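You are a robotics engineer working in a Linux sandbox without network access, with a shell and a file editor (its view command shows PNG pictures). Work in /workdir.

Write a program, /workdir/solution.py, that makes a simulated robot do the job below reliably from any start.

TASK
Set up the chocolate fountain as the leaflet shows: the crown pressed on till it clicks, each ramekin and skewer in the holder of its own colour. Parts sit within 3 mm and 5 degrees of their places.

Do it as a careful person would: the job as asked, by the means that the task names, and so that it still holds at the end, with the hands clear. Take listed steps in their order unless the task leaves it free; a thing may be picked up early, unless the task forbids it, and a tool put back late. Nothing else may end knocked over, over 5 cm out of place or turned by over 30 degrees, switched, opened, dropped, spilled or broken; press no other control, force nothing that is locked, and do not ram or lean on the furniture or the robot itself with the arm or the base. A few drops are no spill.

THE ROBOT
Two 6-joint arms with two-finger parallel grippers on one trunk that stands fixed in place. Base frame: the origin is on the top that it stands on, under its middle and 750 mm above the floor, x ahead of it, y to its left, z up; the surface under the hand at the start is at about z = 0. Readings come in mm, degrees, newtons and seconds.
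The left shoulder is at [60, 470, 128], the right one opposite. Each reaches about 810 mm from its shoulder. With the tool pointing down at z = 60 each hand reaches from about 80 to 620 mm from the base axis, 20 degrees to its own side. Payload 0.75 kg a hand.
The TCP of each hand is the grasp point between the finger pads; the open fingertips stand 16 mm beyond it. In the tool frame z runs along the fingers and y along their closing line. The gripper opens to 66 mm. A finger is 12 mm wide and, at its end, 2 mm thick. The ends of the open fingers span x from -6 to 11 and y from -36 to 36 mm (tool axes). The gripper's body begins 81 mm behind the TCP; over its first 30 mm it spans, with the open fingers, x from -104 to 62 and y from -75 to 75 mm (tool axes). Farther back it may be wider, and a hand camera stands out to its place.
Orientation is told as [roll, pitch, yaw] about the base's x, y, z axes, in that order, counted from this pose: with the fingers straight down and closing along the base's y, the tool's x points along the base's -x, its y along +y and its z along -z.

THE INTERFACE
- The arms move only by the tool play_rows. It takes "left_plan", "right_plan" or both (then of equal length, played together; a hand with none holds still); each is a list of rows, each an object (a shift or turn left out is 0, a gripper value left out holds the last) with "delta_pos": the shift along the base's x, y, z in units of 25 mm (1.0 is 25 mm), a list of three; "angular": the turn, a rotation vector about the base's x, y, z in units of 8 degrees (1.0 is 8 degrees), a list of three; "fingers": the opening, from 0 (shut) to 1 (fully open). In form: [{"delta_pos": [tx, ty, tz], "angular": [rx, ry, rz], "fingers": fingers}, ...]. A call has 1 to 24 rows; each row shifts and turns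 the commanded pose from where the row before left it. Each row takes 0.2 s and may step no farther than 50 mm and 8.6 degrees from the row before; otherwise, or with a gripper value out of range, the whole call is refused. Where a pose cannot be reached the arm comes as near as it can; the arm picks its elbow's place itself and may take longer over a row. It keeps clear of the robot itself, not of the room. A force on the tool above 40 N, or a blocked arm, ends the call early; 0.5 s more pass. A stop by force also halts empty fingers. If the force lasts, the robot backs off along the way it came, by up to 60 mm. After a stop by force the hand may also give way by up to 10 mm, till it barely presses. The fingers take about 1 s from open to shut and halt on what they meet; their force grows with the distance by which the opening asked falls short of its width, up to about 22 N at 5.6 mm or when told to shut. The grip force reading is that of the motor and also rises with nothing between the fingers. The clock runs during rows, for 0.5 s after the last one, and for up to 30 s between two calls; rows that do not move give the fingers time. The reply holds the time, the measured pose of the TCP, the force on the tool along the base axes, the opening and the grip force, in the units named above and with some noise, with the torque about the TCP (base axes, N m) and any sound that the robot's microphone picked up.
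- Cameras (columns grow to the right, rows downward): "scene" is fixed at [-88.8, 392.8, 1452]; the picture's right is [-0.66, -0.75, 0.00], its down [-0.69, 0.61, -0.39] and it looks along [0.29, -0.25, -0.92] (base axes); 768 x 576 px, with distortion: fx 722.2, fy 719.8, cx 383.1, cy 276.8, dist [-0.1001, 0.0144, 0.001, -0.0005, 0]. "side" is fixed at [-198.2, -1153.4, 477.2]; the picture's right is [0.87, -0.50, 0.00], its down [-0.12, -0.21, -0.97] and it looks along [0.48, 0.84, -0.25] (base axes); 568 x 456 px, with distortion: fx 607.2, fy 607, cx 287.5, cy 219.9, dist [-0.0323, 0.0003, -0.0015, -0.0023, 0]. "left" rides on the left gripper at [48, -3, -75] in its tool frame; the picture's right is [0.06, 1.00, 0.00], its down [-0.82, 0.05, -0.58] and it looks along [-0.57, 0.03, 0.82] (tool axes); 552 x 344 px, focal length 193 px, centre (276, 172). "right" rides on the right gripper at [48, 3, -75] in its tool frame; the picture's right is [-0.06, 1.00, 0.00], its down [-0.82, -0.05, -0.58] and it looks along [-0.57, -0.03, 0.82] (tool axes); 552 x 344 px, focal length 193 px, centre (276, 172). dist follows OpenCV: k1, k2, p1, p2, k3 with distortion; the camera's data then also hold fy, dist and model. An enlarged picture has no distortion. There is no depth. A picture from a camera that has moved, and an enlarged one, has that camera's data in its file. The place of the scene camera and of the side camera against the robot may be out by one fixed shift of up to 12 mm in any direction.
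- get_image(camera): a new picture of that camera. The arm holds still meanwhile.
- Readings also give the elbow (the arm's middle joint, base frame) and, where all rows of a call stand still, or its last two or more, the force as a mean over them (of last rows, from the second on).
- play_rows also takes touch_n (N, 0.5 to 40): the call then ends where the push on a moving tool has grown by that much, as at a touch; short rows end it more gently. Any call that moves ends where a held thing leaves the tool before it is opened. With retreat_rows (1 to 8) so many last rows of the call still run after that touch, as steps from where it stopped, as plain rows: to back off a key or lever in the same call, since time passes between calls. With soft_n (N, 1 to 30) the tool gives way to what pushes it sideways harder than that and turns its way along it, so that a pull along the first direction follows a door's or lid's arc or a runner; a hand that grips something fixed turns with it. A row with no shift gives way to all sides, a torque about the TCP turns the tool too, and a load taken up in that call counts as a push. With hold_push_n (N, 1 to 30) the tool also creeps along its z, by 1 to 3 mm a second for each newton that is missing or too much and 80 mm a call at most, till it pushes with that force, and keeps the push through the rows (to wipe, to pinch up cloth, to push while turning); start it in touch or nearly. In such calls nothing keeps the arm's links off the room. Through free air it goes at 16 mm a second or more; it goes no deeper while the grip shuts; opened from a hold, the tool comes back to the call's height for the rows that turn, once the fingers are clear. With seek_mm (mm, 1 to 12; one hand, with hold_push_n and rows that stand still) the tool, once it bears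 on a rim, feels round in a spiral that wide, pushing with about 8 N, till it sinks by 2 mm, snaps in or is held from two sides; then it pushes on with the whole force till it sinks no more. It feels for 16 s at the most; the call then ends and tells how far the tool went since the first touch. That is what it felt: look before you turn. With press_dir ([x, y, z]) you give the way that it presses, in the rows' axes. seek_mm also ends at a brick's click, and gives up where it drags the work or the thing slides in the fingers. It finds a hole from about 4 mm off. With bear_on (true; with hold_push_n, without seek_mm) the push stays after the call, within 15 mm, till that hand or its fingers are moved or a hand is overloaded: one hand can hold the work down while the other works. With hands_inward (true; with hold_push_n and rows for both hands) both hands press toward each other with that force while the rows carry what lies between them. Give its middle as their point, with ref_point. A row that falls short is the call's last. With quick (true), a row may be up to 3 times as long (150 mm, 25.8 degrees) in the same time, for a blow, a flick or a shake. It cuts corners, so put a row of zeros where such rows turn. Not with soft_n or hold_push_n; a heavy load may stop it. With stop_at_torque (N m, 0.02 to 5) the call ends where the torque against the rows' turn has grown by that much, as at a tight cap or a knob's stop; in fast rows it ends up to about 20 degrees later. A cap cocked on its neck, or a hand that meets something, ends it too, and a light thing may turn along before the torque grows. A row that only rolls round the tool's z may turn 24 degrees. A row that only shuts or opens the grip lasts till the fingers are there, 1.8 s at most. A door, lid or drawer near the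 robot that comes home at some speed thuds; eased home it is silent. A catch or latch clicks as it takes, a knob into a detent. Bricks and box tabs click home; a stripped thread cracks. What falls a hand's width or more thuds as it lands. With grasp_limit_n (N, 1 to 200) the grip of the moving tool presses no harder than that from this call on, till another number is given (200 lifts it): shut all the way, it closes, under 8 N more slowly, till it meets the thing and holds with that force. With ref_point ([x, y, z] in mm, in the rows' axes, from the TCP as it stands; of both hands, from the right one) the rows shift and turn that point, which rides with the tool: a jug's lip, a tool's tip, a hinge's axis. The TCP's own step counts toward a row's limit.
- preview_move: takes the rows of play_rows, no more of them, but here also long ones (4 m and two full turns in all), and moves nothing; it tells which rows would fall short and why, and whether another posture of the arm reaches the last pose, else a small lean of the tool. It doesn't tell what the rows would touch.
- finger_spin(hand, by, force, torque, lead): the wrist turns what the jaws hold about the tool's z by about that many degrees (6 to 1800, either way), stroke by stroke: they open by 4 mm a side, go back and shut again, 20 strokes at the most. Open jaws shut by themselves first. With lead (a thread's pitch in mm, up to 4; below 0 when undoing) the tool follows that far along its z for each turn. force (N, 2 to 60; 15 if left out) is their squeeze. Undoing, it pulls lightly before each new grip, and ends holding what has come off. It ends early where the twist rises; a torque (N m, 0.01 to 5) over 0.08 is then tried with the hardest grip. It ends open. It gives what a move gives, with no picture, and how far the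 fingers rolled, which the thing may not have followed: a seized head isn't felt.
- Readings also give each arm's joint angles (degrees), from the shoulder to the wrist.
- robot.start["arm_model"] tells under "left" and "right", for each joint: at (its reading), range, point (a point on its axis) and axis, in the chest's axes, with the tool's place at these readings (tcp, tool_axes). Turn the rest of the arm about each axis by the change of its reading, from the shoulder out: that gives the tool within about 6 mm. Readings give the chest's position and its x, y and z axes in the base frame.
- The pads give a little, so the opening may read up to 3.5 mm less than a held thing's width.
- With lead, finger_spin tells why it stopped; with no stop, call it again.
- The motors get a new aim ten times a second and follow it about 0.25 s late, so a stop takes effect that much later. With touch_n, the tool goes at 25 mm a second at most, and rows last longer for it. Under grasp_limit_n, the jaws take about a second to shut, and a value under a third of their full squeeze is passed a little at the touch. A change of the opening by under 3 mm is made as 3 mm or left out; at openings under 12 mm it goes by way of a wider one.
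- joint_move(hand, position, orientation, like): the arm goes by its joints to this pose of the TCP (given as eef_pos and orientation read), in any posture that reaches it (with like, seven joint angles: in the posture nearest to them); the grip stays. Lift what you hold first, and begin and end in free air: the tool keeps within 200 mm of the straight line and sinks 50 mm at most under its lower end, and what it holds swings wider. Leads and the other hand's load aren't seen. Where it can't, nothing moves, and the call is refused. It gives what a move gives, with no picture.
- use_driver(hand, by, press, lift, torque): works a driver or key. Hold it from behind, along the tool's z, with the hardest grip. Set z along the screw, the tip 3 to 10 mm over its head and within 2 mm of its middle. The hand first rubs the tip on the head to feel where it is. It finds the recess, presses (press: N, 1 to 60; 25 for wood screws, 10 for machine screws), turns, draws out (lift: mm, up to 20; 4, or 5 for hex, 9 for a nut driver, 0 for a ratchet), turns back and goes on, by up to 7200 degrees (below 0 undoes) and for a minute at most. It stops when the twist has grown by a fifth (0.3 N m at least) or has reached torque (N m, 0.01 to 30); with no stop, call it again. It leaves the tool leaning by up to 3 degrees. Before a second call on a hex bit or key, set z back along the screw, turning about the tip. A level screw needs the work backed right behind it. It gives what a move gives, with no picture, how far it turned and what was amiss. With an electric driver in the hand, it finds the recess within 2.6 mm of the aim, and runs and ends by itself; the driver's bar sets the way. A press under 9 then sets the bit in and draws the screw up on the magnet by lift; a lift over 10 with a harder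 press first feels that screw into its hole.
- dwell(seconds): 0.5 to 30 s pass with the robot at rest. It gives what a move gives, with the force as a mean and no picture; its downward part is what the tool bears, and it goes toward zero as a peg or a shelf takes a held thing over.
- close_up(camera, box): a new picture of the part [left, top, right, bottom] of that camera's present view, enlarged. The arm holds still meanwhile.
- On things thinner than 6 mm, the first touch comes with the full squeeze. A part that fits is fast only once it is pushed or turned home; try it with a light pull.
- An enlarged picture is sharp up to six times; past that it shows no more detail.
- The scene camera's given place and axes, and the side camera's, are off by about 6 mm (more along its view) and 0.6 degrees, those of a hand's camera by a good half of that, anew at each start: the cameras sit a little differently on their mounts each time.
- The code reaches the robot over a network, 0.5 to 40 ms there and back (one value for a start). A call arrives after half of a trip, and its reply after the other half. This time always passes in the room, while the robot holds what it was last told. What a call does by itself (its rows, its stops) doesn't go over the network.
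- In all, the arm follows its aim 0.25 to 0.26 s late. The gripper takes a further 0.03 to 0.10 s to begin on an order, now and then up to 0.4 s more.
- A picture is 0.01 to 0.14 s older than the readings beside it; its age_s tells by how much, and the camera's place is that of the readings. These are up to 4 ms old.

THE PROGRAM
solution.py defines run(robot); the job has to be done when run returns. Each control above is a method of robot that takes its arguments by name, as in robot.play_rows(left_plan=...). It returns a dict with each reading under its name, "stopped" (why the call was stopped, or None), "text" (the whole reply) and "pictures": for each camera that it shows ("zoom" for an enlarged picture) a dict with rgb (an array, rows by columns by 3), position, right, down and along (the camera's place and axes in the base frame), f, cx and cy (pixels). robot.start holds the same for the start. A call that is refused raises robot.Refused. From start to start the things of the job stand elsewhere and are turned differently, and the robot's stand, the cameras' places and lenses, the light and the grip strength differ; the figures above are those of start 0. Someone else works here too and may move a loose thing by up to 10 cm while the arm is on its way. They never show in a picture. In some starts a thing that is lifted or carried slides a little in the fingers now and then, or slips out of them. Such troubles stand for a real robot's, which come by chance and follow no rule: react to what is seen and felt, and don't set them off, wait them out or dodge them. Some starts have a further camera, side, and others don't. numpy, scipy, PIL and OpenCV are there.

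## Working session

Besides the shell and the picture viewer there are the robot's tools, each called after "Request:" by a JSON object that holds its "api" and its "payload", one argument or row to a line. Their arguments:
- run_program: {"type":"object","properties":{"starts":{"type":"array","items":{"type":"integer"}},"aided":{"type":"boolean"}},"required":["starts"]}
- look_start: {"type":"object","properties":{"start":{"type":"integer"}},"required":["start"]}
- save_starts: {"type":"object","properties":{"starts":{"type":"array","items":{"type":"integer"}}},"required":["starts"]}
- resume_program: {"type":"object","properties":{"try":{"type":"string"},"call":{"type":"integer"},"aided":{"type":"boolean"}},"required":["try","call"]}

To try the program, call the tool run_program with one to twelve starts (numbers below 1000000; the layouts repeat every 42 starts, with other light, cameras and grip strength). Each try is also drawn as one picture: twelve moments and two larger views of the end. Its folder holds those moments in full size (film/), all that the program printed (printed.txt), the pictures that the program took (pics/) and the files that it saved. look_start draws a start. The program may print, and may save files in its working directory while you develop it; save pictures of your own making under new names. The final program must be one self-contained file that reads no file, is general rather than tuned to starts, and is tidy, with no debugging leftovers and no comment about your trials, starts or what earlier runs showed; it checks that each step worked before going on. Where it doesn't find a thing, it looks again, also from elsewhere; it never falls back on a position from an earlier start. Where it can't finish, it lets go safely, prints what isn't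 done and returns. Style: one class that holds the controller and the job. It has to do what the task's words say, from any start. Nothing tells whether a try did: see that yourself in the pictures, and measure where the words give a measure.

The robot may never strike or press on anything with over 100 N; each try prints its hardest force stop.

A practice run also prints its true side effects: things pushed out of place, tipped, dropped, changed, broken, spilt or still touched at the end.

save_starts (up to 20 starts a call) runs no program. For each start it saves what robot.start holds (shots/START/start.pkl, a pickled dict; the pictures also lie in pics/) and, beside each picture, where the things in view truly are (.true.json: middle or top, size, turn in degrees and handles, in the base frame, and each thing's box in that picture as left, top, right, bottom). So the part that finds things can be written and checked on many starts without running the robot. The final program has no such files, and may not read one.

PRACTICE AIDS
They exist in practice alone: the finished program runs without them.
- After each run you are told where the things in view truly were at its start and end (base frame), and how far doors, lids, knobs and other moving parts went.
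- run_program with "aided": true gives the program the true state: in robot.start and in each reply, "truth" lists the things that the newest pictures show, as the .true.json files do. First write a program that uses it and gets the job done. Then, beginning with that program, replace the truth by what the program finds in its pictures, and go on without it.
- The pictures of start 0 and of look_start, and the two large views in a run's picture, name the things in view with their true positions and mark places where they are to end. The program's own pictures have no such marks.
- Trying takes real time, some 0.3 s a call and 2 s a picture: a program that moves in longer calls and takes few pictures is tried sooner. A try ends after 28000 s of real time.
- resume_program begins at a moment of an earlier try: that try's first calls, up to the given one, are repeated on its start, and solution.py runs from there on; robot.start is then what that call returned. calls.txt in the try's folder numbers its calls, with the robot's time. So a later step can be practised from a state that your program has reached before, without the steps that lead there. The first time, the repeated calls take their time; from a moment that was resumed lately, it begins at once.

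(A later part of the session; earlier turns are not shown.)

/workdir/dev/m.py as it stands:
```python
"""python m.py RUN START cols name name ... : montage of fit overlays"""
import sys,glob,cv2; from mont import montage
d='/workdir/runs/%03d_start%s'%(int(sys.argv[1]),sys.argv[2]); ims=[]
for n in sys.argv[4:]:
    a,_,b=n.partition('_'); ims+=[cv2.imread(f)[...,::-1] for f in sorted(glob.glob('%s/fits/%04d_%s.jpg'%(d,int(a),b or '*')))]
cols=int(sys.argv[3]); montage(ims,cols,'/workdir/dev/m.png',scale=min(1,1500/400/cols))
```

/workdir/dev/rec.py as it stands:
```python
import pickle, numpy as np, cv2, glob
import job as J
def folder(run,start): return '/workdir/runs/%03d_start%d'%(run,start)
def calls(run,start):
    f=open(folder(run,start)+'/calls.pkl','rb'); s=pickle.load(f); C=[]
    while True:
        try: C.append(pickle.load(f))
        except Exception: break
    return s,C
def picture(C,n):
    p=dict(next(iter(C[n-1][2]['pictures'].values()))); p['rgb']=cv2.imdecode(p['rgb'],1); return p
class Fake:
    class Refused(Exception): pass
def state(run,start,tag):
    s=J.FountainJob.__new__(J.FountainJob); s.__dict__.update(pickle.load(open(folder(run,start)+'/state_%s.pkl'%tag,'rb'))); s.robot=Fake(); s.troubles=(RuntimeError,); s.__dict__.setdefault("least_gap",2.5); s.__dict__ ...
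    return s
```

```bash
cd /workdir/dev; awk '($1>=211 && $1<=262) || ($1>=344 && $1<=372)' /workdir/runs/023_start30/log.txt | cut -c1-165 | grep -av 'not genuine' | head -120
```

```text
 211    locate align plate score 0.77 n 211 [ 0.1 -0.  -0.4] [ 0.15  0.02 -0.02] sd [0.25 0.2  0.41]
 211    fit look_at left ramekin 0.95 n87 [272.4 140.4  25.3] t0.5 moved [0.8 0.5 0.5] 0.4deg
 211 DONE ramekin [ 0.8 -0.5  1.3] t0.5
 211 INSTALL ramekin [ 200.7 -113.7   37. ] t90.0 388s
 212   travel left [ 50. -15.  85.   0. 100.   0.] err [ 0.7 -0.5 -0.8]
 213   plan ('left', 75, 9.8) 0.8s
 215   travel left [-65.  45.  51. -24.  72. -56.] err [-0.5  1.6  0.8]
 216    fit look_at left ramekin 0.77 n107 [ 201.5 -114.2   38.7] t90.0 moved [ 0.9 -0.6  1.7] 0.2deg
 223   settle 4 [0.7 0.8 1.3]
 224   grip 0 -> 51.8
 226    fit look_in_hand left ramekin 0.76 n68 [ 201.  -113.6   66.4] t89.9 moved [-0.  -0.6 -0.1] 0.3deg
 228   swing left [-76.  19.  97. -60. -10.   6.] [-76.  19.  97. -59. -10.   5.]
 229   travel left [-90.  22. 124. -82. -67.  35.] err [-0.6  0.4  2. ]
 230    fit look_in_hand left ramekin 0.75 n45 [241.9  69.1  51.9] t1.6 moved [-0.8  0.1 -0.2] 1.4deg
 230    locate align plate score 0.63 n 279 [-0.   1.1 -1.5] [0.28 0.17 0.13] sd [0.26 0.15 0.1 ]
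 232   push to 12 h 12.4 off [0.1 0. ] F [0.3, 8.4, 4.2]
 233    fit look_in_hand left ramekin 0.77 n45 [242.7  68.7  34.9] t0.7 moved [-0.1 -0.1  0.1] 0.7deg
 233    locate align plate score 0.64 n 312 [ 0.4 -0.2 -0.3] [-0.19 -0.07 -0.27] sd [0.17 0.15 0.06]
 233   settle 0 [-0.2  0.2  2.8]
 234   push to -2 h 3.1 off [-0.4 -0.2] F [-2.9, 10.9, 9.4]
 235   stir to -3 h 3.0 off [-0.3 -1.1] F [-1.0, 3.3, -3.0]
 237    fit look_in_hand left ramekin 0.77 n45 [243.   68.9  34.2] t0.7 moved [-0.2  0.2  0.1] 0.7deg
 237    locate align plate score 0.64 n 300 [-0.1 -0.  -0.1] [-0.14 -0.11 -0.23] sd [0.15 0.15 0.06]
 237   settle 0 [0.7 0.2 1.8]
 238   push to -2 h 3.4 off [-0.3 -0.3] F [-2.9, 13.9, 12.4]
 239   stir to -3 h 3.7 off [-0.  -1.2] F [-0.5, 0.7, -4.4]
 241    fit look_in_hand left ramekin 0.78 n44 [241.6  69.9  33.4] t0.2 moved [-0.  -0.1  0. ] 0.1deg
 241    locate align plate score 0.65 n 296 [ 0.  -0.3 -0.3] [-0.1  -0.07 -0.18] sd [0.16 0.16 0.06]
 243   settle 2 [-0.3  0.1  2.2]
 244   push to -2 h 3.7 off [-0.8 -0.8] F [-2.2, 11.8, 11.5]
 245   stir to -3 h 3.6 off [-0.6 -1.4] F [-1.7, -0.2, -3.7]
 247    fit look_in_hand left ramekin 0.79 n44 [243.2  69.6  33.9] t0.4 moved [0.1 0.  0. ] 0.2deg
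 247    locate align plate score 0.66 n 306 [ 0.4 -0.2  0.2] [-0.14 -0.13 -0.13] sd [0.15 0.15 0.06]
 248   settle 1 [0.1 0.7 0.9]
 249   push to -2 h 3.6 off [-0.4 -1. ] F [-5.3, 16.4, 12.8]
 250   stir to -3 h 3.7 off [-0.5 -1.4] F [-2.7, 10.4, -0.3]
 252    fit look_in_hand left ramekin 0.78 n44 [242.6  68.6  34.4] t0.3 moved [0.1 0.  0. ] 0.2deg
 252    locate align plate score 0.64 n 310 [-0.2 -0.4 -0.1] [-0.09 -0.03 -0.23] sd [0.15 0.15 0.06]
 253   settle 1 [ 0.2 -0.7  2.3]
 254   push to -2 h 7.2 off [ 0.3 -2.3] F [-3.7, 7.0, 12.3]
 255   stir to -3 h 3.8 off [ 0.  -1.6] F [-3.6, 2.8, -3.1]
 257    fit look_in_hand left ramekin 0.79 n44 [241.9  68.2  34.4] t0.4 moved [-0.1 -0.1 -0.1] 0.1deg
 257    locate align plate score 0.63 n 313 [-0.1 -0.4 -0. ] [-0.14 -0.05 -0.14] sd [0.15 0.15 0.06]
 258   settle 1 [-0.6  0.2  2. ]
 259   push to -2 h 3.6 off [-1.   0.6] F [-1.4, 7.1, 10.1]
 260   stir to -3 h 3.5 off [ 0.2 -0.8] F [-1.6, 1.7, -3.2]
 260 TROUBLE RuntimeError("the ramekin doesn't go in") < install place pass_gate
 261   grip 0 -> 51.8
 262 INSTALL ramekin [241.8  67.3  27.5] t0.8 478s
 344    locate align plate score 0.70 n 340 [-0.5 -0.5 -0.1] [ 0.04  0.9  -0.1 ] sd [0.12 0.12 0.17]
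 344    fit look_at left ramekin 0.94 n113 [243.4  65.   23.4] t0.5 moved [ 1.8 -1.1  0.4] 0.5deg
 344 DONE ramekin [ 0.6 -0.7 -0.6] t0.5
 344 INSTALL basin [407.2 304.2  12.4] t0.1 603s
 346   travel left [ 50. -15.  85.   0. 100.   0.] err [-1.4 -0.5 -0.8]
 347   plan ('left', 10, 1.8) 0.5s
 348   travel left [-25.   4. 113.  -1.  53.   5.] err [0.4 1.  1.6]
 349    fit look_at left basin 0.76 n600 [407.3 303.1  12.7] t0.2 moved [ 0.1 -1.1  0.2] 0.1deg
 350    fit review scene auger 0.00 n6 [449.  438.8  24. ] t0.7 moved [0. 0. 0.] 0.0deg
 356 STOP stopped in row 4 (left hand): the force on the tool passed its limit at 40 N (the readings are from after the stop); the commanded pose is now the measured
 356 TROUBLE RuntimeError('the arm was stopped: stopped in row 4 (left hand): the force on the tool passed its limit at 40 N (the readings are from after the stop); 
 359   travel left [ 50. -15.  85.   0. 100.   0.] err [ 7.2  3.3 -7.2]
 360    locate review_base plate score 0.85 n 600 [ 0.2 -0.2  0. ] [0.   0.   0.02] sd [0.08 0.06 0.1 ]
 362    fit review scene basin 0.14 n494 [406.8 296.6  10.2] t1.5 moved [-0.6 -5.9 -2.5] 1.7deg
 363    fit review scene basin 0.08 n600 [404.3 300.5  11.8] t1.8 moved [-2.8 -3.1 -0.9] 1.6deg
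 363 LOST basin [407.3 303.1  12.7] t0.2
 364 INSTALL basin None 638s
 367    fit find_again scene basin 0.78 n600 [400.1 276.3  10.4] t0.1 moved [ -7.2 -26.7  -2.3] 0.1deg
 368    fit find_again scene basin 0.15 n600 [346.4  68.   78.1] t13.8 moved [-5.7  0.6 -0.5] 13.8deg
 368   note basin 0.78 ev 0.78 [399.5 275.8  12.2] t0.1 slid 2.0 new 1.00
 368 FOUND basin [399.5 275.8  12.2] t0.1 None
 368   plan ('left', 5, 2.1) 0.5s
 369   travel left [-28.  10. 105.  -4.  62.  54.] err [ 1.7  0.3 -3.3]
 370    fit look_at left basin 0.75 n600 [399.9 276.   13.1] t0.1 moved [0.5 0.2 0.8] 0.0deg
 371    fit review scene auger 0.00 n8 [449.  438.8  24. ] t0.7 moved [0. 0. 0.] 0.0deg
```

```bash
cd /workdir/dev; python - <<'E'
from rec import *
S,C=calls(23,30)
for n in range(348,359):
    name,kw,r=C[n-1]
    print(n,name,len(kw.get('left_plan',[])),r.get('time'),r.get('left_eef_pos'),r.get('left_orientation'),r.get('left_ft_force'),r.get('left_opening'),r.get('heard'),r.get('stopped'))
E
awk '($1>=283 && $1<=312)' /workdir/runs/022_start24/log.txt | cut -c1-140 | grep -av 'not genuine\|locate\|   fit' | head -40;  awk '($1>=268 && $1<=283)' /workdir/runs/022_start24/log.txt | cut -c1-140 | head -40
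```

```text
348 play_rows 20 575.4 [404.6, 312.1, 89.0] [3.6, -8.6, -32.7] [-5.7, 2.9, 1.7] 66.0 None None
349 close_up 0 None None None None None None None
350 close_up 0 None None None None None None None
351 play_rows 3 576.9 [405.9, 309.0, 66.3] [3.3, -8.5, -33.2] [1.6, -1.4, 5.3] 66.0 None None
352 play_rows 5 578.4 [409.8, 305.9, 43.6] [3.3, -9.0, -33.2] [-1.5, 1.4, 12.8] 66.0 None None
353 play_rows 4 579.8 [411.6, 304.4, 43.8] [3.3, -9.7, -33.3] [-3.8, 1.3, 23.0] 65.3 None None
354 play_rows 4 581.1 [412.1, 304.0, 43.6] [3.4, -9.9, -33.2] [-7.8, 3.1, 29.8] 65.3 None None
355 play_rows 4 582.4 [412.3, 304.0, 43.4] [3.4, -9.9, -33.3] [-14.9, 6.6, 32.8] 65.3 None None
356 play_rows 4 583.8 [412.3, 304.0, 43.5] [3.4, -9.7, -33.2] [-4.5, 1.1, 3.0] 65.3 None stopped in row 4 (left hand): the force on the tool passed its limit at 40 N (the readings are from after the stop); the commanded pose is now the measured one
357 play_rows 1 584.5 [413.3, 303.1, 44.0] [3.4, -10.0, -33.3] [3.4, -1.4, 3.9] 65.7 None None
358 play_rows 8 586.7 [408.9, 307.2, 83.7] [3.3, -9.0, -33.2] [1.1, -0.6, -7.7] 66.0 None None
 285   settle 1 [ 0.3 -0.1  0.4]
 286   push to 19 h 29.0 off [ 2.  -1.3] F [1.2, -2.4, 13.6]
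 287   stir to 18 h 28.9 off [ 1.3 -1.2] F [1.0, -1.9, 4.7]
 294   settle 6 [ 0.5 -0.7  0.7]
 295   push to 19 h 27.3 off [ 1.7 -1. ] F [3.0, -4.4, 13.7]
 296   stir to 18 h 27.2 off [ 1.6 -1.7] F [6.9, -11.2, 6.6]
 296 TROUBLE RuntimeError("the large tier doesn't go in") < install place pass_gate
 297   grip 0 -> 47.6
 298 INSTALL large tier [344.4  56.1 148.4] t1.3 577s
 300   travel left [-64.  18.  62.  21.  84. -53.] err [-0.9 -1.2 -1. ]
 304   push to 93 h 92.7 off [-0.1 -0.7] F [7.2, -18.1, 5.3]
 304   settle 0 [-0.1 -0.7  1.7]
 305   push to 69 h 68.0 off [ 0.1 -0.6] F [4.5, -11.8, 1.6]
 306   push to 58 h 60.4 off [-0.  -0.1] F [5.1, -12.9, 3.8]
 308   settle 1 [-1.2  0.4 -0.3]
 309   push to 44 h 45.7 off [-0.  -0.8] F [0.4, -3.0, 4.5]
 310   push to 33 h 33.5 off [ 1.  -1.7] F [0.4, -1.7, 5.0]
 268   stir to 18 h 28.1 off [ 1.3 -1.2] F [9.0, -12.9, 7.7]
 270    fit look_in_hand left large tier 0.74 n172 [344.4  59.4 154.8] t1.7 moved [-0.1  0.3 -0. ] 1.7deg
 270    locate align tower score 0.63 n 138 [0.3 0.  0. ] [-0.34 -0.25  0.  ] sd [0.18 0.22 0.24]
 274   settle 4 [-0.3 -0.2  0.7]
 275   push to 19 h 28.3 off [ 0.3 -2. ] F [3.4, -4.5, 15.1]
 276   stir to 18 h 28.2 off [ 0.3 -2.1] F [2.3, -5.5, 5.3]
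 278    fit look_in_hand left large tier 0.72 n173 [344.4  58.5 152.8] t1.8 moved [-0.2  0.2 -0.1] 1.7deg
 278    locate align tower score 0.61 n 129 [-0.2 -0.6 -0.2] [-0.27 -0.21 -0.  ] sd [0.19 0.23 0.26]
 280   settle 2 [-0.2  0.3 -0.1]
 281   push to 19 h 28.4 off [ 0.7 -1.7] F [0.0, -2.1, 15.2]
 282   stir to 18 h 28.0 off [ 0.3 -1.8] F [7.6, -10.0, 8.7]
```

```bash
cd /workdir/dev; awk '($1>=186 && $1<=275)' /workdir/runs/022_start28/log.txt | cut -c1-135 | grep -av 'not genuine\|locate\|settle\|review' | head -75
```

```text
 187    fit look_in_hand left auger 0.76 n190 [437.5 441.1  58.5] t0.4 moved [ 0.8 -2.   0.8] 0.7deg
 188   travel left [-54.  12.  71.  -2.  77.   5.] err [-0.9  0.2  0.8]
 189    fit look_in_hand left auger 0.56 n201 [339.9  69.5 120.4] t0.5 moved [ 0.1 -0.5  1.2] 0.6deg
 191   push to 20 h 20.0 off [ 0.2 -0.4] F [11.6, -13.7, 5.5]
 192    fit look_in_hand left auger 0.57 n199 [340.9  69.1 102.5] t0.3 moved [-0.1  0.1  0.1] 0.1deg
 193   push to 6 h 16.0 off [ 2.  -2.2] F [7.5, -8.4, 11.8]
 194   stir to 5 h 15.9 off [ 3.5 -4.4] F [8.5, -10.0, 9.9]
 195    fit look_in_hand left auger 0.59 n200 [341.9  68.1  98.2] t0.3 moved [-1.   1.2  0. ] 1.7deg
 200   push to 6 h 16.0 off [ 2.6 -3. ] F [5.0, -8.8, 11.7]
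 201   stir to 5 h 16.2 off [ 4.4 -6.1] F [6.5, -10.5, 7.5]
 202    fit look_in_hand left auger 0.57 n195 [341.5  68.8  98.4] t0.9 moved [-1.5  2.3  0.1] 2.8deg
 208   push to 6 h 16.3 off [ 0.1 -2.9] F [6.1, -7.5, 10.7]
 209   stir to 5 h 16.4 off [ 0.6 -4.1] F [5.3, -10.3, 9.7]
 210    fit look_in_hand left auger 0.61 n192 [339.3  68.6  98.6] t0.2 moved [-0.8  1.1 -0.1] 1.6deg
 214   push to 6 h 16.3 off [ 3.1 -6.6] F [5.3, -6.4, 14.1]
 215   stir to 5 h 16.2 off [ 3.5 -7.2] F [6.9, -9.5, 9.4]
 216    fit look_in_hand left auger 0.59 n185 [342.1  66.4 100.3] t0.4 moved [-0.9  1.5  1.8] 2.4deg
 220   push to 6 h 18.1 off [ 5.6 -5.5] F [2.7, -3.5, 16.0]
 221   stir to 5 h 18.2 off [ 5.4 -5.9] F [6.6, -7.4, 9.2]
 222    fit look_in_hand left auger 0.60 n160 [343.9  68.1 100.9] t0.2 moved [-1.1  2.   0.2] 2.3deg
 228   push to 6 h 18.1 off [ 3.9 -3.8] F [2.5, -3.8, 15.5]
 229   stir to 5 h 18.4 off [ 3.6 -3.3] F [7.1, -8.4, 11.3]
 229 TROUBLE RuntimeError("the auger doesn't go in") < install place pass_gate
 230   grip 0 -> 7.4
 231 INSTALL auger [344.   67.5 100.4] t2.2 421s
 232    fit look_in_hand left auger 0.64 n144 [341.4  69.8 132.8] t0.4 moved [-0.6  1.3  0. ] 1.7deg
 233   travel left [-66.  11.  77.  29.  75. -61.] err [-0.7 -0.2 -0.9]
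 234    fit look_in_hand left auger 0.70 n156 [339.2  69.2 119. ] t0.5 moved [ 0.5 -0.1  1.7] 0.3deg
 236    fit look_in_hand left auger 0.68 n148 [339.7  70.6 109.6] t0.3 moved [ 0.3 -0.   2. ] 0.2deg
 242   push to 6 h 7.7 off [ 1.6 -0.4] F [1.2, -4.9, 11.7]
 243   push to -3 h 7.6 off [ 3.6 -2.1] F [-0.6, -5.3, 16.4]
 244   stir to -6 h 8.1 off [ 4.6 -1.3] F [2.7, -3.9, 6.1]
 248    fit look_at left auger 0.55 n154 [339.2  71.4  90.7] t0.6 moved [-3.2 -0.1  0.5] 2.2deg
 248    fit look_at left auger 0.59 n140 [338.7  71.6  82.9] t0.2 moved [-4.3  0.1 -7.3] 1.8deg
 248 NOT SEATED auger [-1.2  0.7  8.7] t0.6
 248 INSTALL auger [339.2  71.4  90.7] t0.6 458s
 249   travel left [ 50. -15.  85.   0. 100.   0.] err [ 2.4 -0.2  0.8]
 251 NOT SEATED auger [-1.2  0.7  8.7] t0.6
 251   plan ('right', 40, 0.5) 0.2s
 253   travel right [61. 21. 62.  5. 58. -7.] err [-0.6  0.1  0.1]
 254    fit look_at right auger 0.76 n122 [341.8  67.5  81.4] t0.3 moved [ 1.8 -3.5 -9.3] 0.7deg
 261   grip 0 -> 7.4
 263    fit look_in_hand right auger 0.70 n129 [342.6  67.2 115.4] t0.3 moved [ 1.4  0.6 -1. ] 0.3deg
 264   travel right [64. 25. 57. -4. 58.  5.] err [-0.3 -0.7 -0.9]
 265    fit look_in_hand right auger 0.68 n105 [339.4  69.3 117. ] t0.3 moved [ 0.1  0.2 -0.1] 0.1deg
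 267   push to 20 h 19.6 off [ 1.8 -1.1] F [5.9, 12.2, 2.3]
 268    fit look_in_hand right auger 0.68 n95 [341.3  69.  101.5] t0.3 moved [ 0.1  0.1 -0.1] 0.2deg
 273   push to 6 h 4.3 off [-1.2 -0.4] F [4.5, 8.2, 5.4]
 274   push to -3 h -2.3 off [-0.6  0.6] F [6.3, 12.1, 7.3]
```

```bash
cd /workdir/dev; awk '($1>=636 && $1<=735)' /workdir/runs/022_start24/log.txt | cut -c1-150 | grep -av 'not genuine\|locate\|settle\|review\|find_again\|push' | head -50; echo; awk '($1>=555 && $1<=580) || ($1>=650 && $1<=760)' /workdir/runs/022_start28/log.txt | cut -c1-150 | grep -av 'not genuine\|locate\|settle\|review\|find_again\|push' | head -70
```

```text
 638    fit place right skewer 0.63 n77 [396.2 -49.1  23.3] t2.1 moved [ 0.3 -0.4 -0.7] 2.1deg
 638 DONE skewer [0. 0. 0.] t0.0
 638 INSTALL skewer [ 454.4 -314.9   24. ] t2.7 1156s
 639   travel right [-50. -15.  85.   0. 100.   0.] err [-1.6 -0.5  2. ]
 641   plan None 0.1s
 641   PASS ('right', 90, 3.3)
 643   swing right [ 20. -41. 147.  13. -14. -13.] [ 21. -41. 147.  13. -14. -13.]
 644   travel right [ 25.   7. 160.   5. -80.  -2.] err [-2.9  5.8  1. ]
 645    fit look_at right skewer 0.72 n86 [ 455.2 -313.8   25.8] t4.0 moved [-0.7  1.4  1.7] 1.4deg
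 652   grip 0 -> 8.8
 655    fit look_in_hand right skewer 0.54 n53 [ 453.9 -314.    68.4] t2.7 moved [-1.1 -0.  -0.3] 1.1deg
 656   travel right [ 77.  -1. 130.  11. -41.  -9.] err [ 0.1 -1.1  0.6]
 657    fit look_in_hand right skewer 0.71 n53 [193.8  -2.1 149.9] t1.0 moved [-0.5 -1.3  0.4] 1.1deg
 657   plan ('left', 20, 6.0) 0.1s
 658   travel left [-69.  20.  46. -12.  99.  38.] err [-0.5 -1.8  4. ]
 659    fit look_at left skewer 0.71 n106 [191.7  -1.8 150.7] t2.0 moved [-2.1 -0.9  0.8] 1.1deg
 659 TROUBLE RuntimeError('no room for the fingers at the skewer') < install hand_over close_in aim_at
 661   grip 0 -> 8.6
 664   travel left [ 50. -15.  85.   0. 100.   0.] err [-3.7 -1.6 -1.4]
 664 INSTALL skewer [193.1  -0.8 153.1] t1.4 1192s
 665    fit look_in_hand right skewer 0.79 n54 [193.6  -1.  192.9] t1.9 moved [-0.2 -0.4 -1.2] 0.8deg
 666   travel right [ 77.  -2. 129.  12. -37. -10.] err [-1.3 -0.2 -2.9]
 667    fit look_in_hand right skewer 0.76 n55 [192.2  -0.5 145.8] t1.0 moved [-0.2 -0.5 -0.5] 1.2deg
 667   plan None 0.1s
 667 TROUBLE RuntimeError("the other hand can't take the skewer") < install hand_over
 668   grip 0 -> 8.6
 669 INSTALL skewer [192.2   0.1 146.3] t1.0 1197s
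 670    fit look_in_hand right skewer 0.82 n51 [191.8  -2.3 186.1] t0.7 moved [-0.4 -0.9 -0.3] 0.2deg
 671   travel right [ 77.  -2. 128.  12. -35. -10.] err [ 1.3 -2.1  0.5]
 672    fit look_in_hand right skewer 0.83 n51 [193.9  -3.8 149.4] t0.7 moved [-0.3 -0.7 -0.3] 0.5deg
 672   plan None 0.1s
 672 TROUBLE RuntimeError("the other hand can't take the skewer") < install hand_over
 673   grip 0 -> 8.6
 674 INSTALL skewer [193.5  -3.4 149.9] t0.6 1202s
 675    fit look_in_hand right skewer 0.85 n51 [192.5  -5.3 190. ] t1.5 moved [-0.2 -0.6 -0.3] 0.5deg
 676   travel right [ 77.  -1. 128.  12. -37. -10.] err [ 0.1 -0.1 -1.7]
 677    fit look_in_hand right skewer 0.83 n49 [192.7  -2.3 147.1] t0.9 moved [-0.3 -0.6 -0. ] 0.4deg
 677   plan None 0.1s
 677 TROUBLE RuntimeError("the other hand can't take the skewer") < install hand_over
 678   grip 0 -> 8.6
 679 INSTALL skewer [192.5  -1.8 148.1] t0.8 1207s
 680    fit look_in_hand right skewer 0.88 n51 [191.7  -2.7 190.1] t1.2 moved [-0.1 -0.3 -0.2] 0.2deg
 681   travel right [ 77.  -1. 128.  11. -38.  -9.] err [-0.9 -0.8  0.4]
 682    fit look_in_hand right skewer 0.86 n51 [192.2  -1.3 149.1] t0.2 moved [-0.1 -0.3 -0.3] 0.0deg
 682   plan None 0.1s
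 682 TROUBLE RuntimeError("the other hand can't take the skewer") < install hand_over
 683   grip 0 -> 8.6
 684 INSTALL skewer [192.   -0.8 149.4] t0.2 1212s
 685    fit look_in_hand right skewer 0.87 n50 [192.7  -1.4 191. ] t0.5 moved [-0.2 -0.4 -0. ] 0.6deg
 686   travel right [ 77.  -1. 129.  11. -39.  -9.] err [-0.2  0.9 -1.2]

 555    fit place right skewer 0.80 n76 [350.8 -48.   24.5] t1.6 moved [ 0.2 -0.5  0.5] 1.6deg
 555 DONE skewer [-0.  0.  0.] t0.0
 555 INSTALL skewer [ 451.6 -225.    24. ] t2.7 940s
 556   travel right [-50. -15.  85.   0. 100.   0.] err [-1.3 -0.3 -0. ]
 558   plan None 0.1s
 558   PASS ('right', 85, 3.8)
 560   swing right [ 22. -20. 154.   9. -13.  -8.] [ 21. -20. 154.  10. -12.  -9.]
 561   travel right [ 47.   6. 149.  30. -66. -13.] err [ 3.2 -7.  -0.3]
 562    fit look_at right skewer 0.76 n78 [ 452.1 -224.4   24.1] t3.9 moved [-0.9  0.2  0. ] 1.3deg
 567   grip 0 -> 8.9
 570    fit look_in_hand right skewer 0.65 n54 [ 451.9 -226.    66.2] t5.0 moved [-0.3 -1.7  0.6] 1.7deg
 571   travel right [ 71.  -4. 128. -19. -29.  15.] err [ 1.3 -0.2 -2.6]
 572    fit look_in_hand right skewer 0.79 n50 [191.2  -2.1 146.9] t0.1 moved [-0.  -0.7 -0.3] 0.4deg
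 572   plan ('left', 20, 5.7) 0.1s
 573   travel left [-70.  16.  54. -10.  93.  28.] err [3.1 2.4 1.6]
 574    fit look_at left skewer 0.75 n105 [187.8  -5.4 147.6] t1.6 moved [-2.7 -1.5  0.6] 1.7deg
 574 TROUBLE RuntimeError('no room for the fingers at the skewer') < install hand_over close_in aim_at
 576   grip 0 -> 8.9
 579   travel left [ 50. -15.  85.   0. 100.   0.] err [ 1.2 -0.7  1.4]
 579 INSTALL skewer [192.    0.1 149.9] t0.4 983s
 580    fit look_in_hand right skewer 0.81 n52 [191.9  -3.4 194. ] t0.4 moved [-0.2 -0.8  0.1] 0.8deg
 651   swing right [  7. -13. 137.   8. -10.  -5.] [  7. -13. 137.  10. -10.  -8.]
 652   travel right [ 29.   0. 159.  10. -66.  -4.] err [ 0.7 -0.   1.5]
 653    fit look_at right skewer 0.75 n83 [ 452.3 -305.    23.7] t5.0 moved [-1.8 -1.9 -0.5] 2.8deg
 657   grip 0 -> 10.0
 660    fit look_in_hand right skewer 0.77 n70 [ 451.3 -305.5   66.6] t4.5 moved [-0.4 -0.8 -0. ] 1.4deg
 661   travel right [ 71.  -4. 129. -18. -30.  13.] err [ 0.7 -0.  -3.8]
 662    fit look_in_hand right skewer 0.82 n72 [191.1  -2.3 145.6] t0.6 moved [-0.1 -0.6 -0.1] 0.3deg
 662   plan ('left', 25, 6.9) 0.2s
 663   travel left [-84.  16.  56.  20.  92. -50.] err [ 5.8  1.5 -1.8]
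 664    fit look_at left skewer 0.64 n103 [191.8  -7.3 146.5] t3.1 moved [-1.1 -2.8  0.8] 2.5deg
 664    fit look_at left skewer 0.61 n105 [188.7  -5.6 146.3] t1.6 moved [-2.6 -2.   0.6] 1.1deg
 664 TROUBLE RuntimeError('no room for the fingers at the skewer') < install hand_over close_in aim_at
 666   grip 0 -> 10.0
 669   travel left [ 50. -15.  85.   0. 100.   0.] err [-0.6 -1.8 -1. ]
 669 INSTALL skewer [191.5  -0.8 149.1] t0.5 1117s
 670    fit look_in_hand right skewer 0.26 n70 [194.9  -4.4 192.8] t3.1 moved [ 1.9 -0.8  0.3] 2.4deg
 670 TROUBLE RuntimeError("the skewer can't be held out") < install hand_over
 671   grip 0 -> 9.2
 672 INSTALL skewer [175.8  60.4 217.3] t41.4 1122s
 673    fit look_in_hand right skewer 0.75 n59 [175.9  60.5 258.3] t41.2 moved [-0.3 -0.1  0.5] 0.5deg
 673 TROUBLE RuntimeError("the skewer can't be held out") < install hand_over
 674   grip 0 -> 9.2
 675 INSTALL skewer [176.5  61.4 259. ] t41.2 1125s
 676    fit look_in_hand right skewer 0.72 n56 [175.8  59.9 297.6] t40.1 moved [ 0.5 -0.3 -0.3] 0.8deg
 676 TROUBLE RuntimeError("the skewer can't be held out") < install hand_over
 677   grip 0 -> 9.2
 678 INSTALL skewer [176.   61.1 298.4] t40.1 1129s
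 679    fit look_in_hand right skewer 0.72 n55 [175.4  59.3 334.2] t38.5 moved [-0.2 -0.2 -0. ] 0.9deg
 679 TROUBLE RuntimeError("the skewer can't be held out") < install hand_over
 680   grip 0 -> 9.2
 681 INSTALL skewer [176.1  60.  334.8] t38.5 1133s
 682    fit look_in_hand right skewer 0.71 n55 [175.1  56.9 373.5] t37.0 moved [ 0.3 -0.3 -0.2] 0.9deg
 682 TROUBLE RuntimeError("the skewer can't be held out") < install hand_over
 683   grip 0 -> 9.2
 717 LOST skewer [176.7  53.9 -23.9] t37.3
 719   swing right [ 14.  -1. 118.  -8.  13.  -1.] [ 14.  -1. 118.  -7.  13.  -3.]
 720   travel right [-50. -15.  85.   0. 100.   0.] err [3.1 1.  1.1]
 722 INSTALL skewer None 1184s
 731   new [[119, 15, 0], [510, -377, 0], [303, -238, 12]]
 732   note skewer 0.78 ev 0.73 [111.6 -69.3   0.6] t74.6 slid -1.0 new 1.00
 732 FOUND skewer [111.6 -69.3   0.6] t74.6 1
 732   plan ('left', 20, 2.3) 0.1s
 735   swing left [-32. -23. 133.  87. -11.  68.] [-32. -23. 134.  84. -11.  71.]
 736   travel left [-67.   2. 142.  65. -30. 127.] err [ 2.5 -0.   3.3]
 737    fit look_at left skewer 0.70 n92 [111.  -67.5   0.5] t80.3 moved [ 4.4  2.4 -6.2] 7.1deg
 737 TROUBLE RuntimeError('no room for the fingers at the skewer') < install fetch close_in aim_at
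 740   swing left [-54. -26. 139.  46.  13.  91.] [-54. -26. 139.  46.  13.  91.]
 742   travel left [ 50. -15.  85.   0. 100.   0.] err [ 2.4  1.1 -1.8]
 745 INSTALL skewer [111.  -67.5   0.5] t80.3 1216s
```

```bash
cd /workdir/dev; awk '($1>=186 && $1<=222)' /workdir/runs/022_start28/log.txt | cut -c1-135 | grep -a 'locate\|settle'; awk '($1>=683 && $1<=690)' /workdir/runs/022_start28/log.txt | cut -c1-200;  awk '($1>=186 && $1<=262)' /workdir/runs/022_start26/log.txt | cut -c1-135 | grep -a 'push\|stir\|in_hand\|DONE\|travel'; python m.py 22 28 3 192 202 236 268
```

```text
 189    locate align plate score 0.71 n 339 [ 0.3 -1.6 -0.3] [ 0.32  0.2  -0.65] sd [0.16 0.2  0.28]
 192    locate align plate score 0.70 n 342 [-0.2  0.2  0.4] [ 0.23  0.2  -0.77] sd [0.15 0.18 0.23]
 192   settle 0 [ 0.2 -0.7  1.8]
 195    locate align plate score 0.69 n 325 [ 0.1 -0.  -0.2] [ 0.27  0.25 -0.66] sd [0.16 0.19 0.23]
 199   settle 4 [-0.4  0.7 -1.9]
 202    locate align plate score 0.70 n 298 [-0.3  0.1 -0.1] [ 0.24  0.18 -0.66] sd [0.17 0.22 0.25]
 207   settle 5 [-0.3 -0.5 -1.1]
 210    locate align plate score 0.70 n 277 [0.1 0.1 0.1] [ 0.21  0.13 -0.63] sd [0.19 0.23 0.25]
 213   settle 3 [ 0.4 -0.7  0.1]
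 216    locate align plate score 0.69 n 242 [ 0.1 -0.2 -0.1] [ 0.22  0.04 -0.56] sd [0.2  0.25 0.29]
 219   settle 3 [ 0.5 -0.   0.4]
 222    locate align plate score 0.68 n 201 [-0.1  0.   0.1] [ 0.24 -0.   -0.56] sd [0.24 0.28 0.32]
 683   grip 0 -> 9.2
 188    fit look_in_hand left auger 0.72 n189 [482.4 409.6  57.7] t0.4 moved [ 0.1 -1.   0.5] 0.4deg
 189   travel left [-54.  21.  56.  -0.  82.   1.] err [ 1.3  0.5 -0.5]
 190    fit look_in_hand left auger 0.52 n197 [368.5  41.6 117.8] t0.5 moved [ 0.1 -0.1 -0.2] 0.3deg
 192   push to 20 h 20.4 off [ 1.5 -0.9] F [12.6, -16.6, 7.4]
 193    fit look_in_hand left auger 0.55 n195 [369.9  40.4 102.8] t0.3 moved [ 0.1 -0.1 -0.1] 0.1deg
 197   push to 6 h 14.1 off [ 2.4 -1.8] F [10.3, -14.1, 9.9]
 198   stir to 5 h 14.2 off [ 2.6 -3.8] F [11.2, -14.0, 11.1]
 200    fit look_in_hand left auger 0.54 n198 [366.7  43.7 102.4] t1.6 moved [-0.7  1.3  0. ] 1.6deg
 203   push to 6 h 14.3 off [ 0.9 -1.1] F [9.6, -12.7, 10.1]
 204   stir to 5 h 14.1 off [ 1.9 -3. ] F [8.2, -9.4, 6.8]
 206    fit look_in_hand left auger 0.53 n194 [366.   43.5 103.3] t1.2 moved [-0.5  1.1 -0.1] 1.4deg
 208   push to 6 h 14.4 off [-0.2 -1.9] F [9.0, -12.2, 10.1]
 209   stir to 5 h 14.2 off [-0.2 -3.4] F [10.2, -12.9, 8.5]
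 211    fit look_in_hand left auger 0.55 n201 [365.2  44.  102.7] t1.4 moved [-0.7  1.1 -0.1] 1.4deg
 215   push to 6 h 14.2 off [ 1.8 -3.7] F [7.6, -10.7, 10.8]
 216   stir to 5 h 14.1 off [ 1.1 -3.4] F [9.9, -13.4, 9.8]
 218    fit look_in_hand left auger 0.55 n188 [365.6  46.6 102.6] t1.7 moved [-0.9  1.3 -0. ] 1.7deg
 220   push to 6 h 14.3 off [ 2.7 -0.9] F [7.8, -12.0, 10.6]
 221   stir to 5 h 14.2 off [ 3.4 -3.9] F [4.8, -4.8, 3.1]
 223    fit look_in_hand left auger 0.55 n189 [365.8  45.3 103.4] t1.8 moved [-0.9  1.5 -0. ] 1.8deg
 230   push to 6 h 14.0 off [ 1.  -2.5] F [7.0, -9.5, 10.8]
 231   stir to 5 h 14.1 off [ 1.7 -3.4] F [11.0, -12.7, 7.6]
 234    fit look_in_hand left auger 0.60 n185 [367.8  40.5 130.7] t0.2 moved [-1.   1.1 -0.3] 1.8deg
 235   travel left [-65.  26.  52.  27.  89. -63.] err [ 0.1 -1.5 -0.9]
 236    fit look_in_hand left auger 0.64 n193 [368.3  40.3 117.3] t0.4 moved [ 0.2  0.1 -0.3] 0.2deg
 238   push to 20 h 20.3 off [-0.5 -0.3] F [9.5, -21.1, 6.8]
 239    fit look_in_hand left auger 0.62 n188 [366.4  42.6 101.9] t0.1 moved [-0.4  0.  -1.2] 0.1deg
 241   push to 6 h 10.2 off [-0.8 -0.5] F [7.4, -17.8, 9.2]
 242   push to 4 h 4.7 off [-0.6 -0.4] F [0.4, -2.8, 6.0]
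 243   push to -3 h -1.7 off [ 1.5 -0.3] F [3.8, -11.9, 11.8]
 247 DONE auger [-0.9  2.  -1.5] t0.8
 248   travel left [ 50. -15.  85.   0. 100.   0.] err [-2.3 -2.   0.8]
 252   travel left [-65.  39.  61.  18.  38. -25.] err [-0.2  1.2 -1.3]
 260    fit look_in_hand left tower 0.64 n212 [ 389.7 -141.    35.6] t1.8 moved [-1.3 -0.1 -0.1] 0.1deg
 261   travel left [-58.   7.  74.  13.  55. -18.] err [-0.9 -1.  -0.7]
 262    fit look_in_hand left tower 0.67 n210 [366.8  41.  246. ] t0.1 moved [ 0.   0.  -0.1] 0.1deg
```

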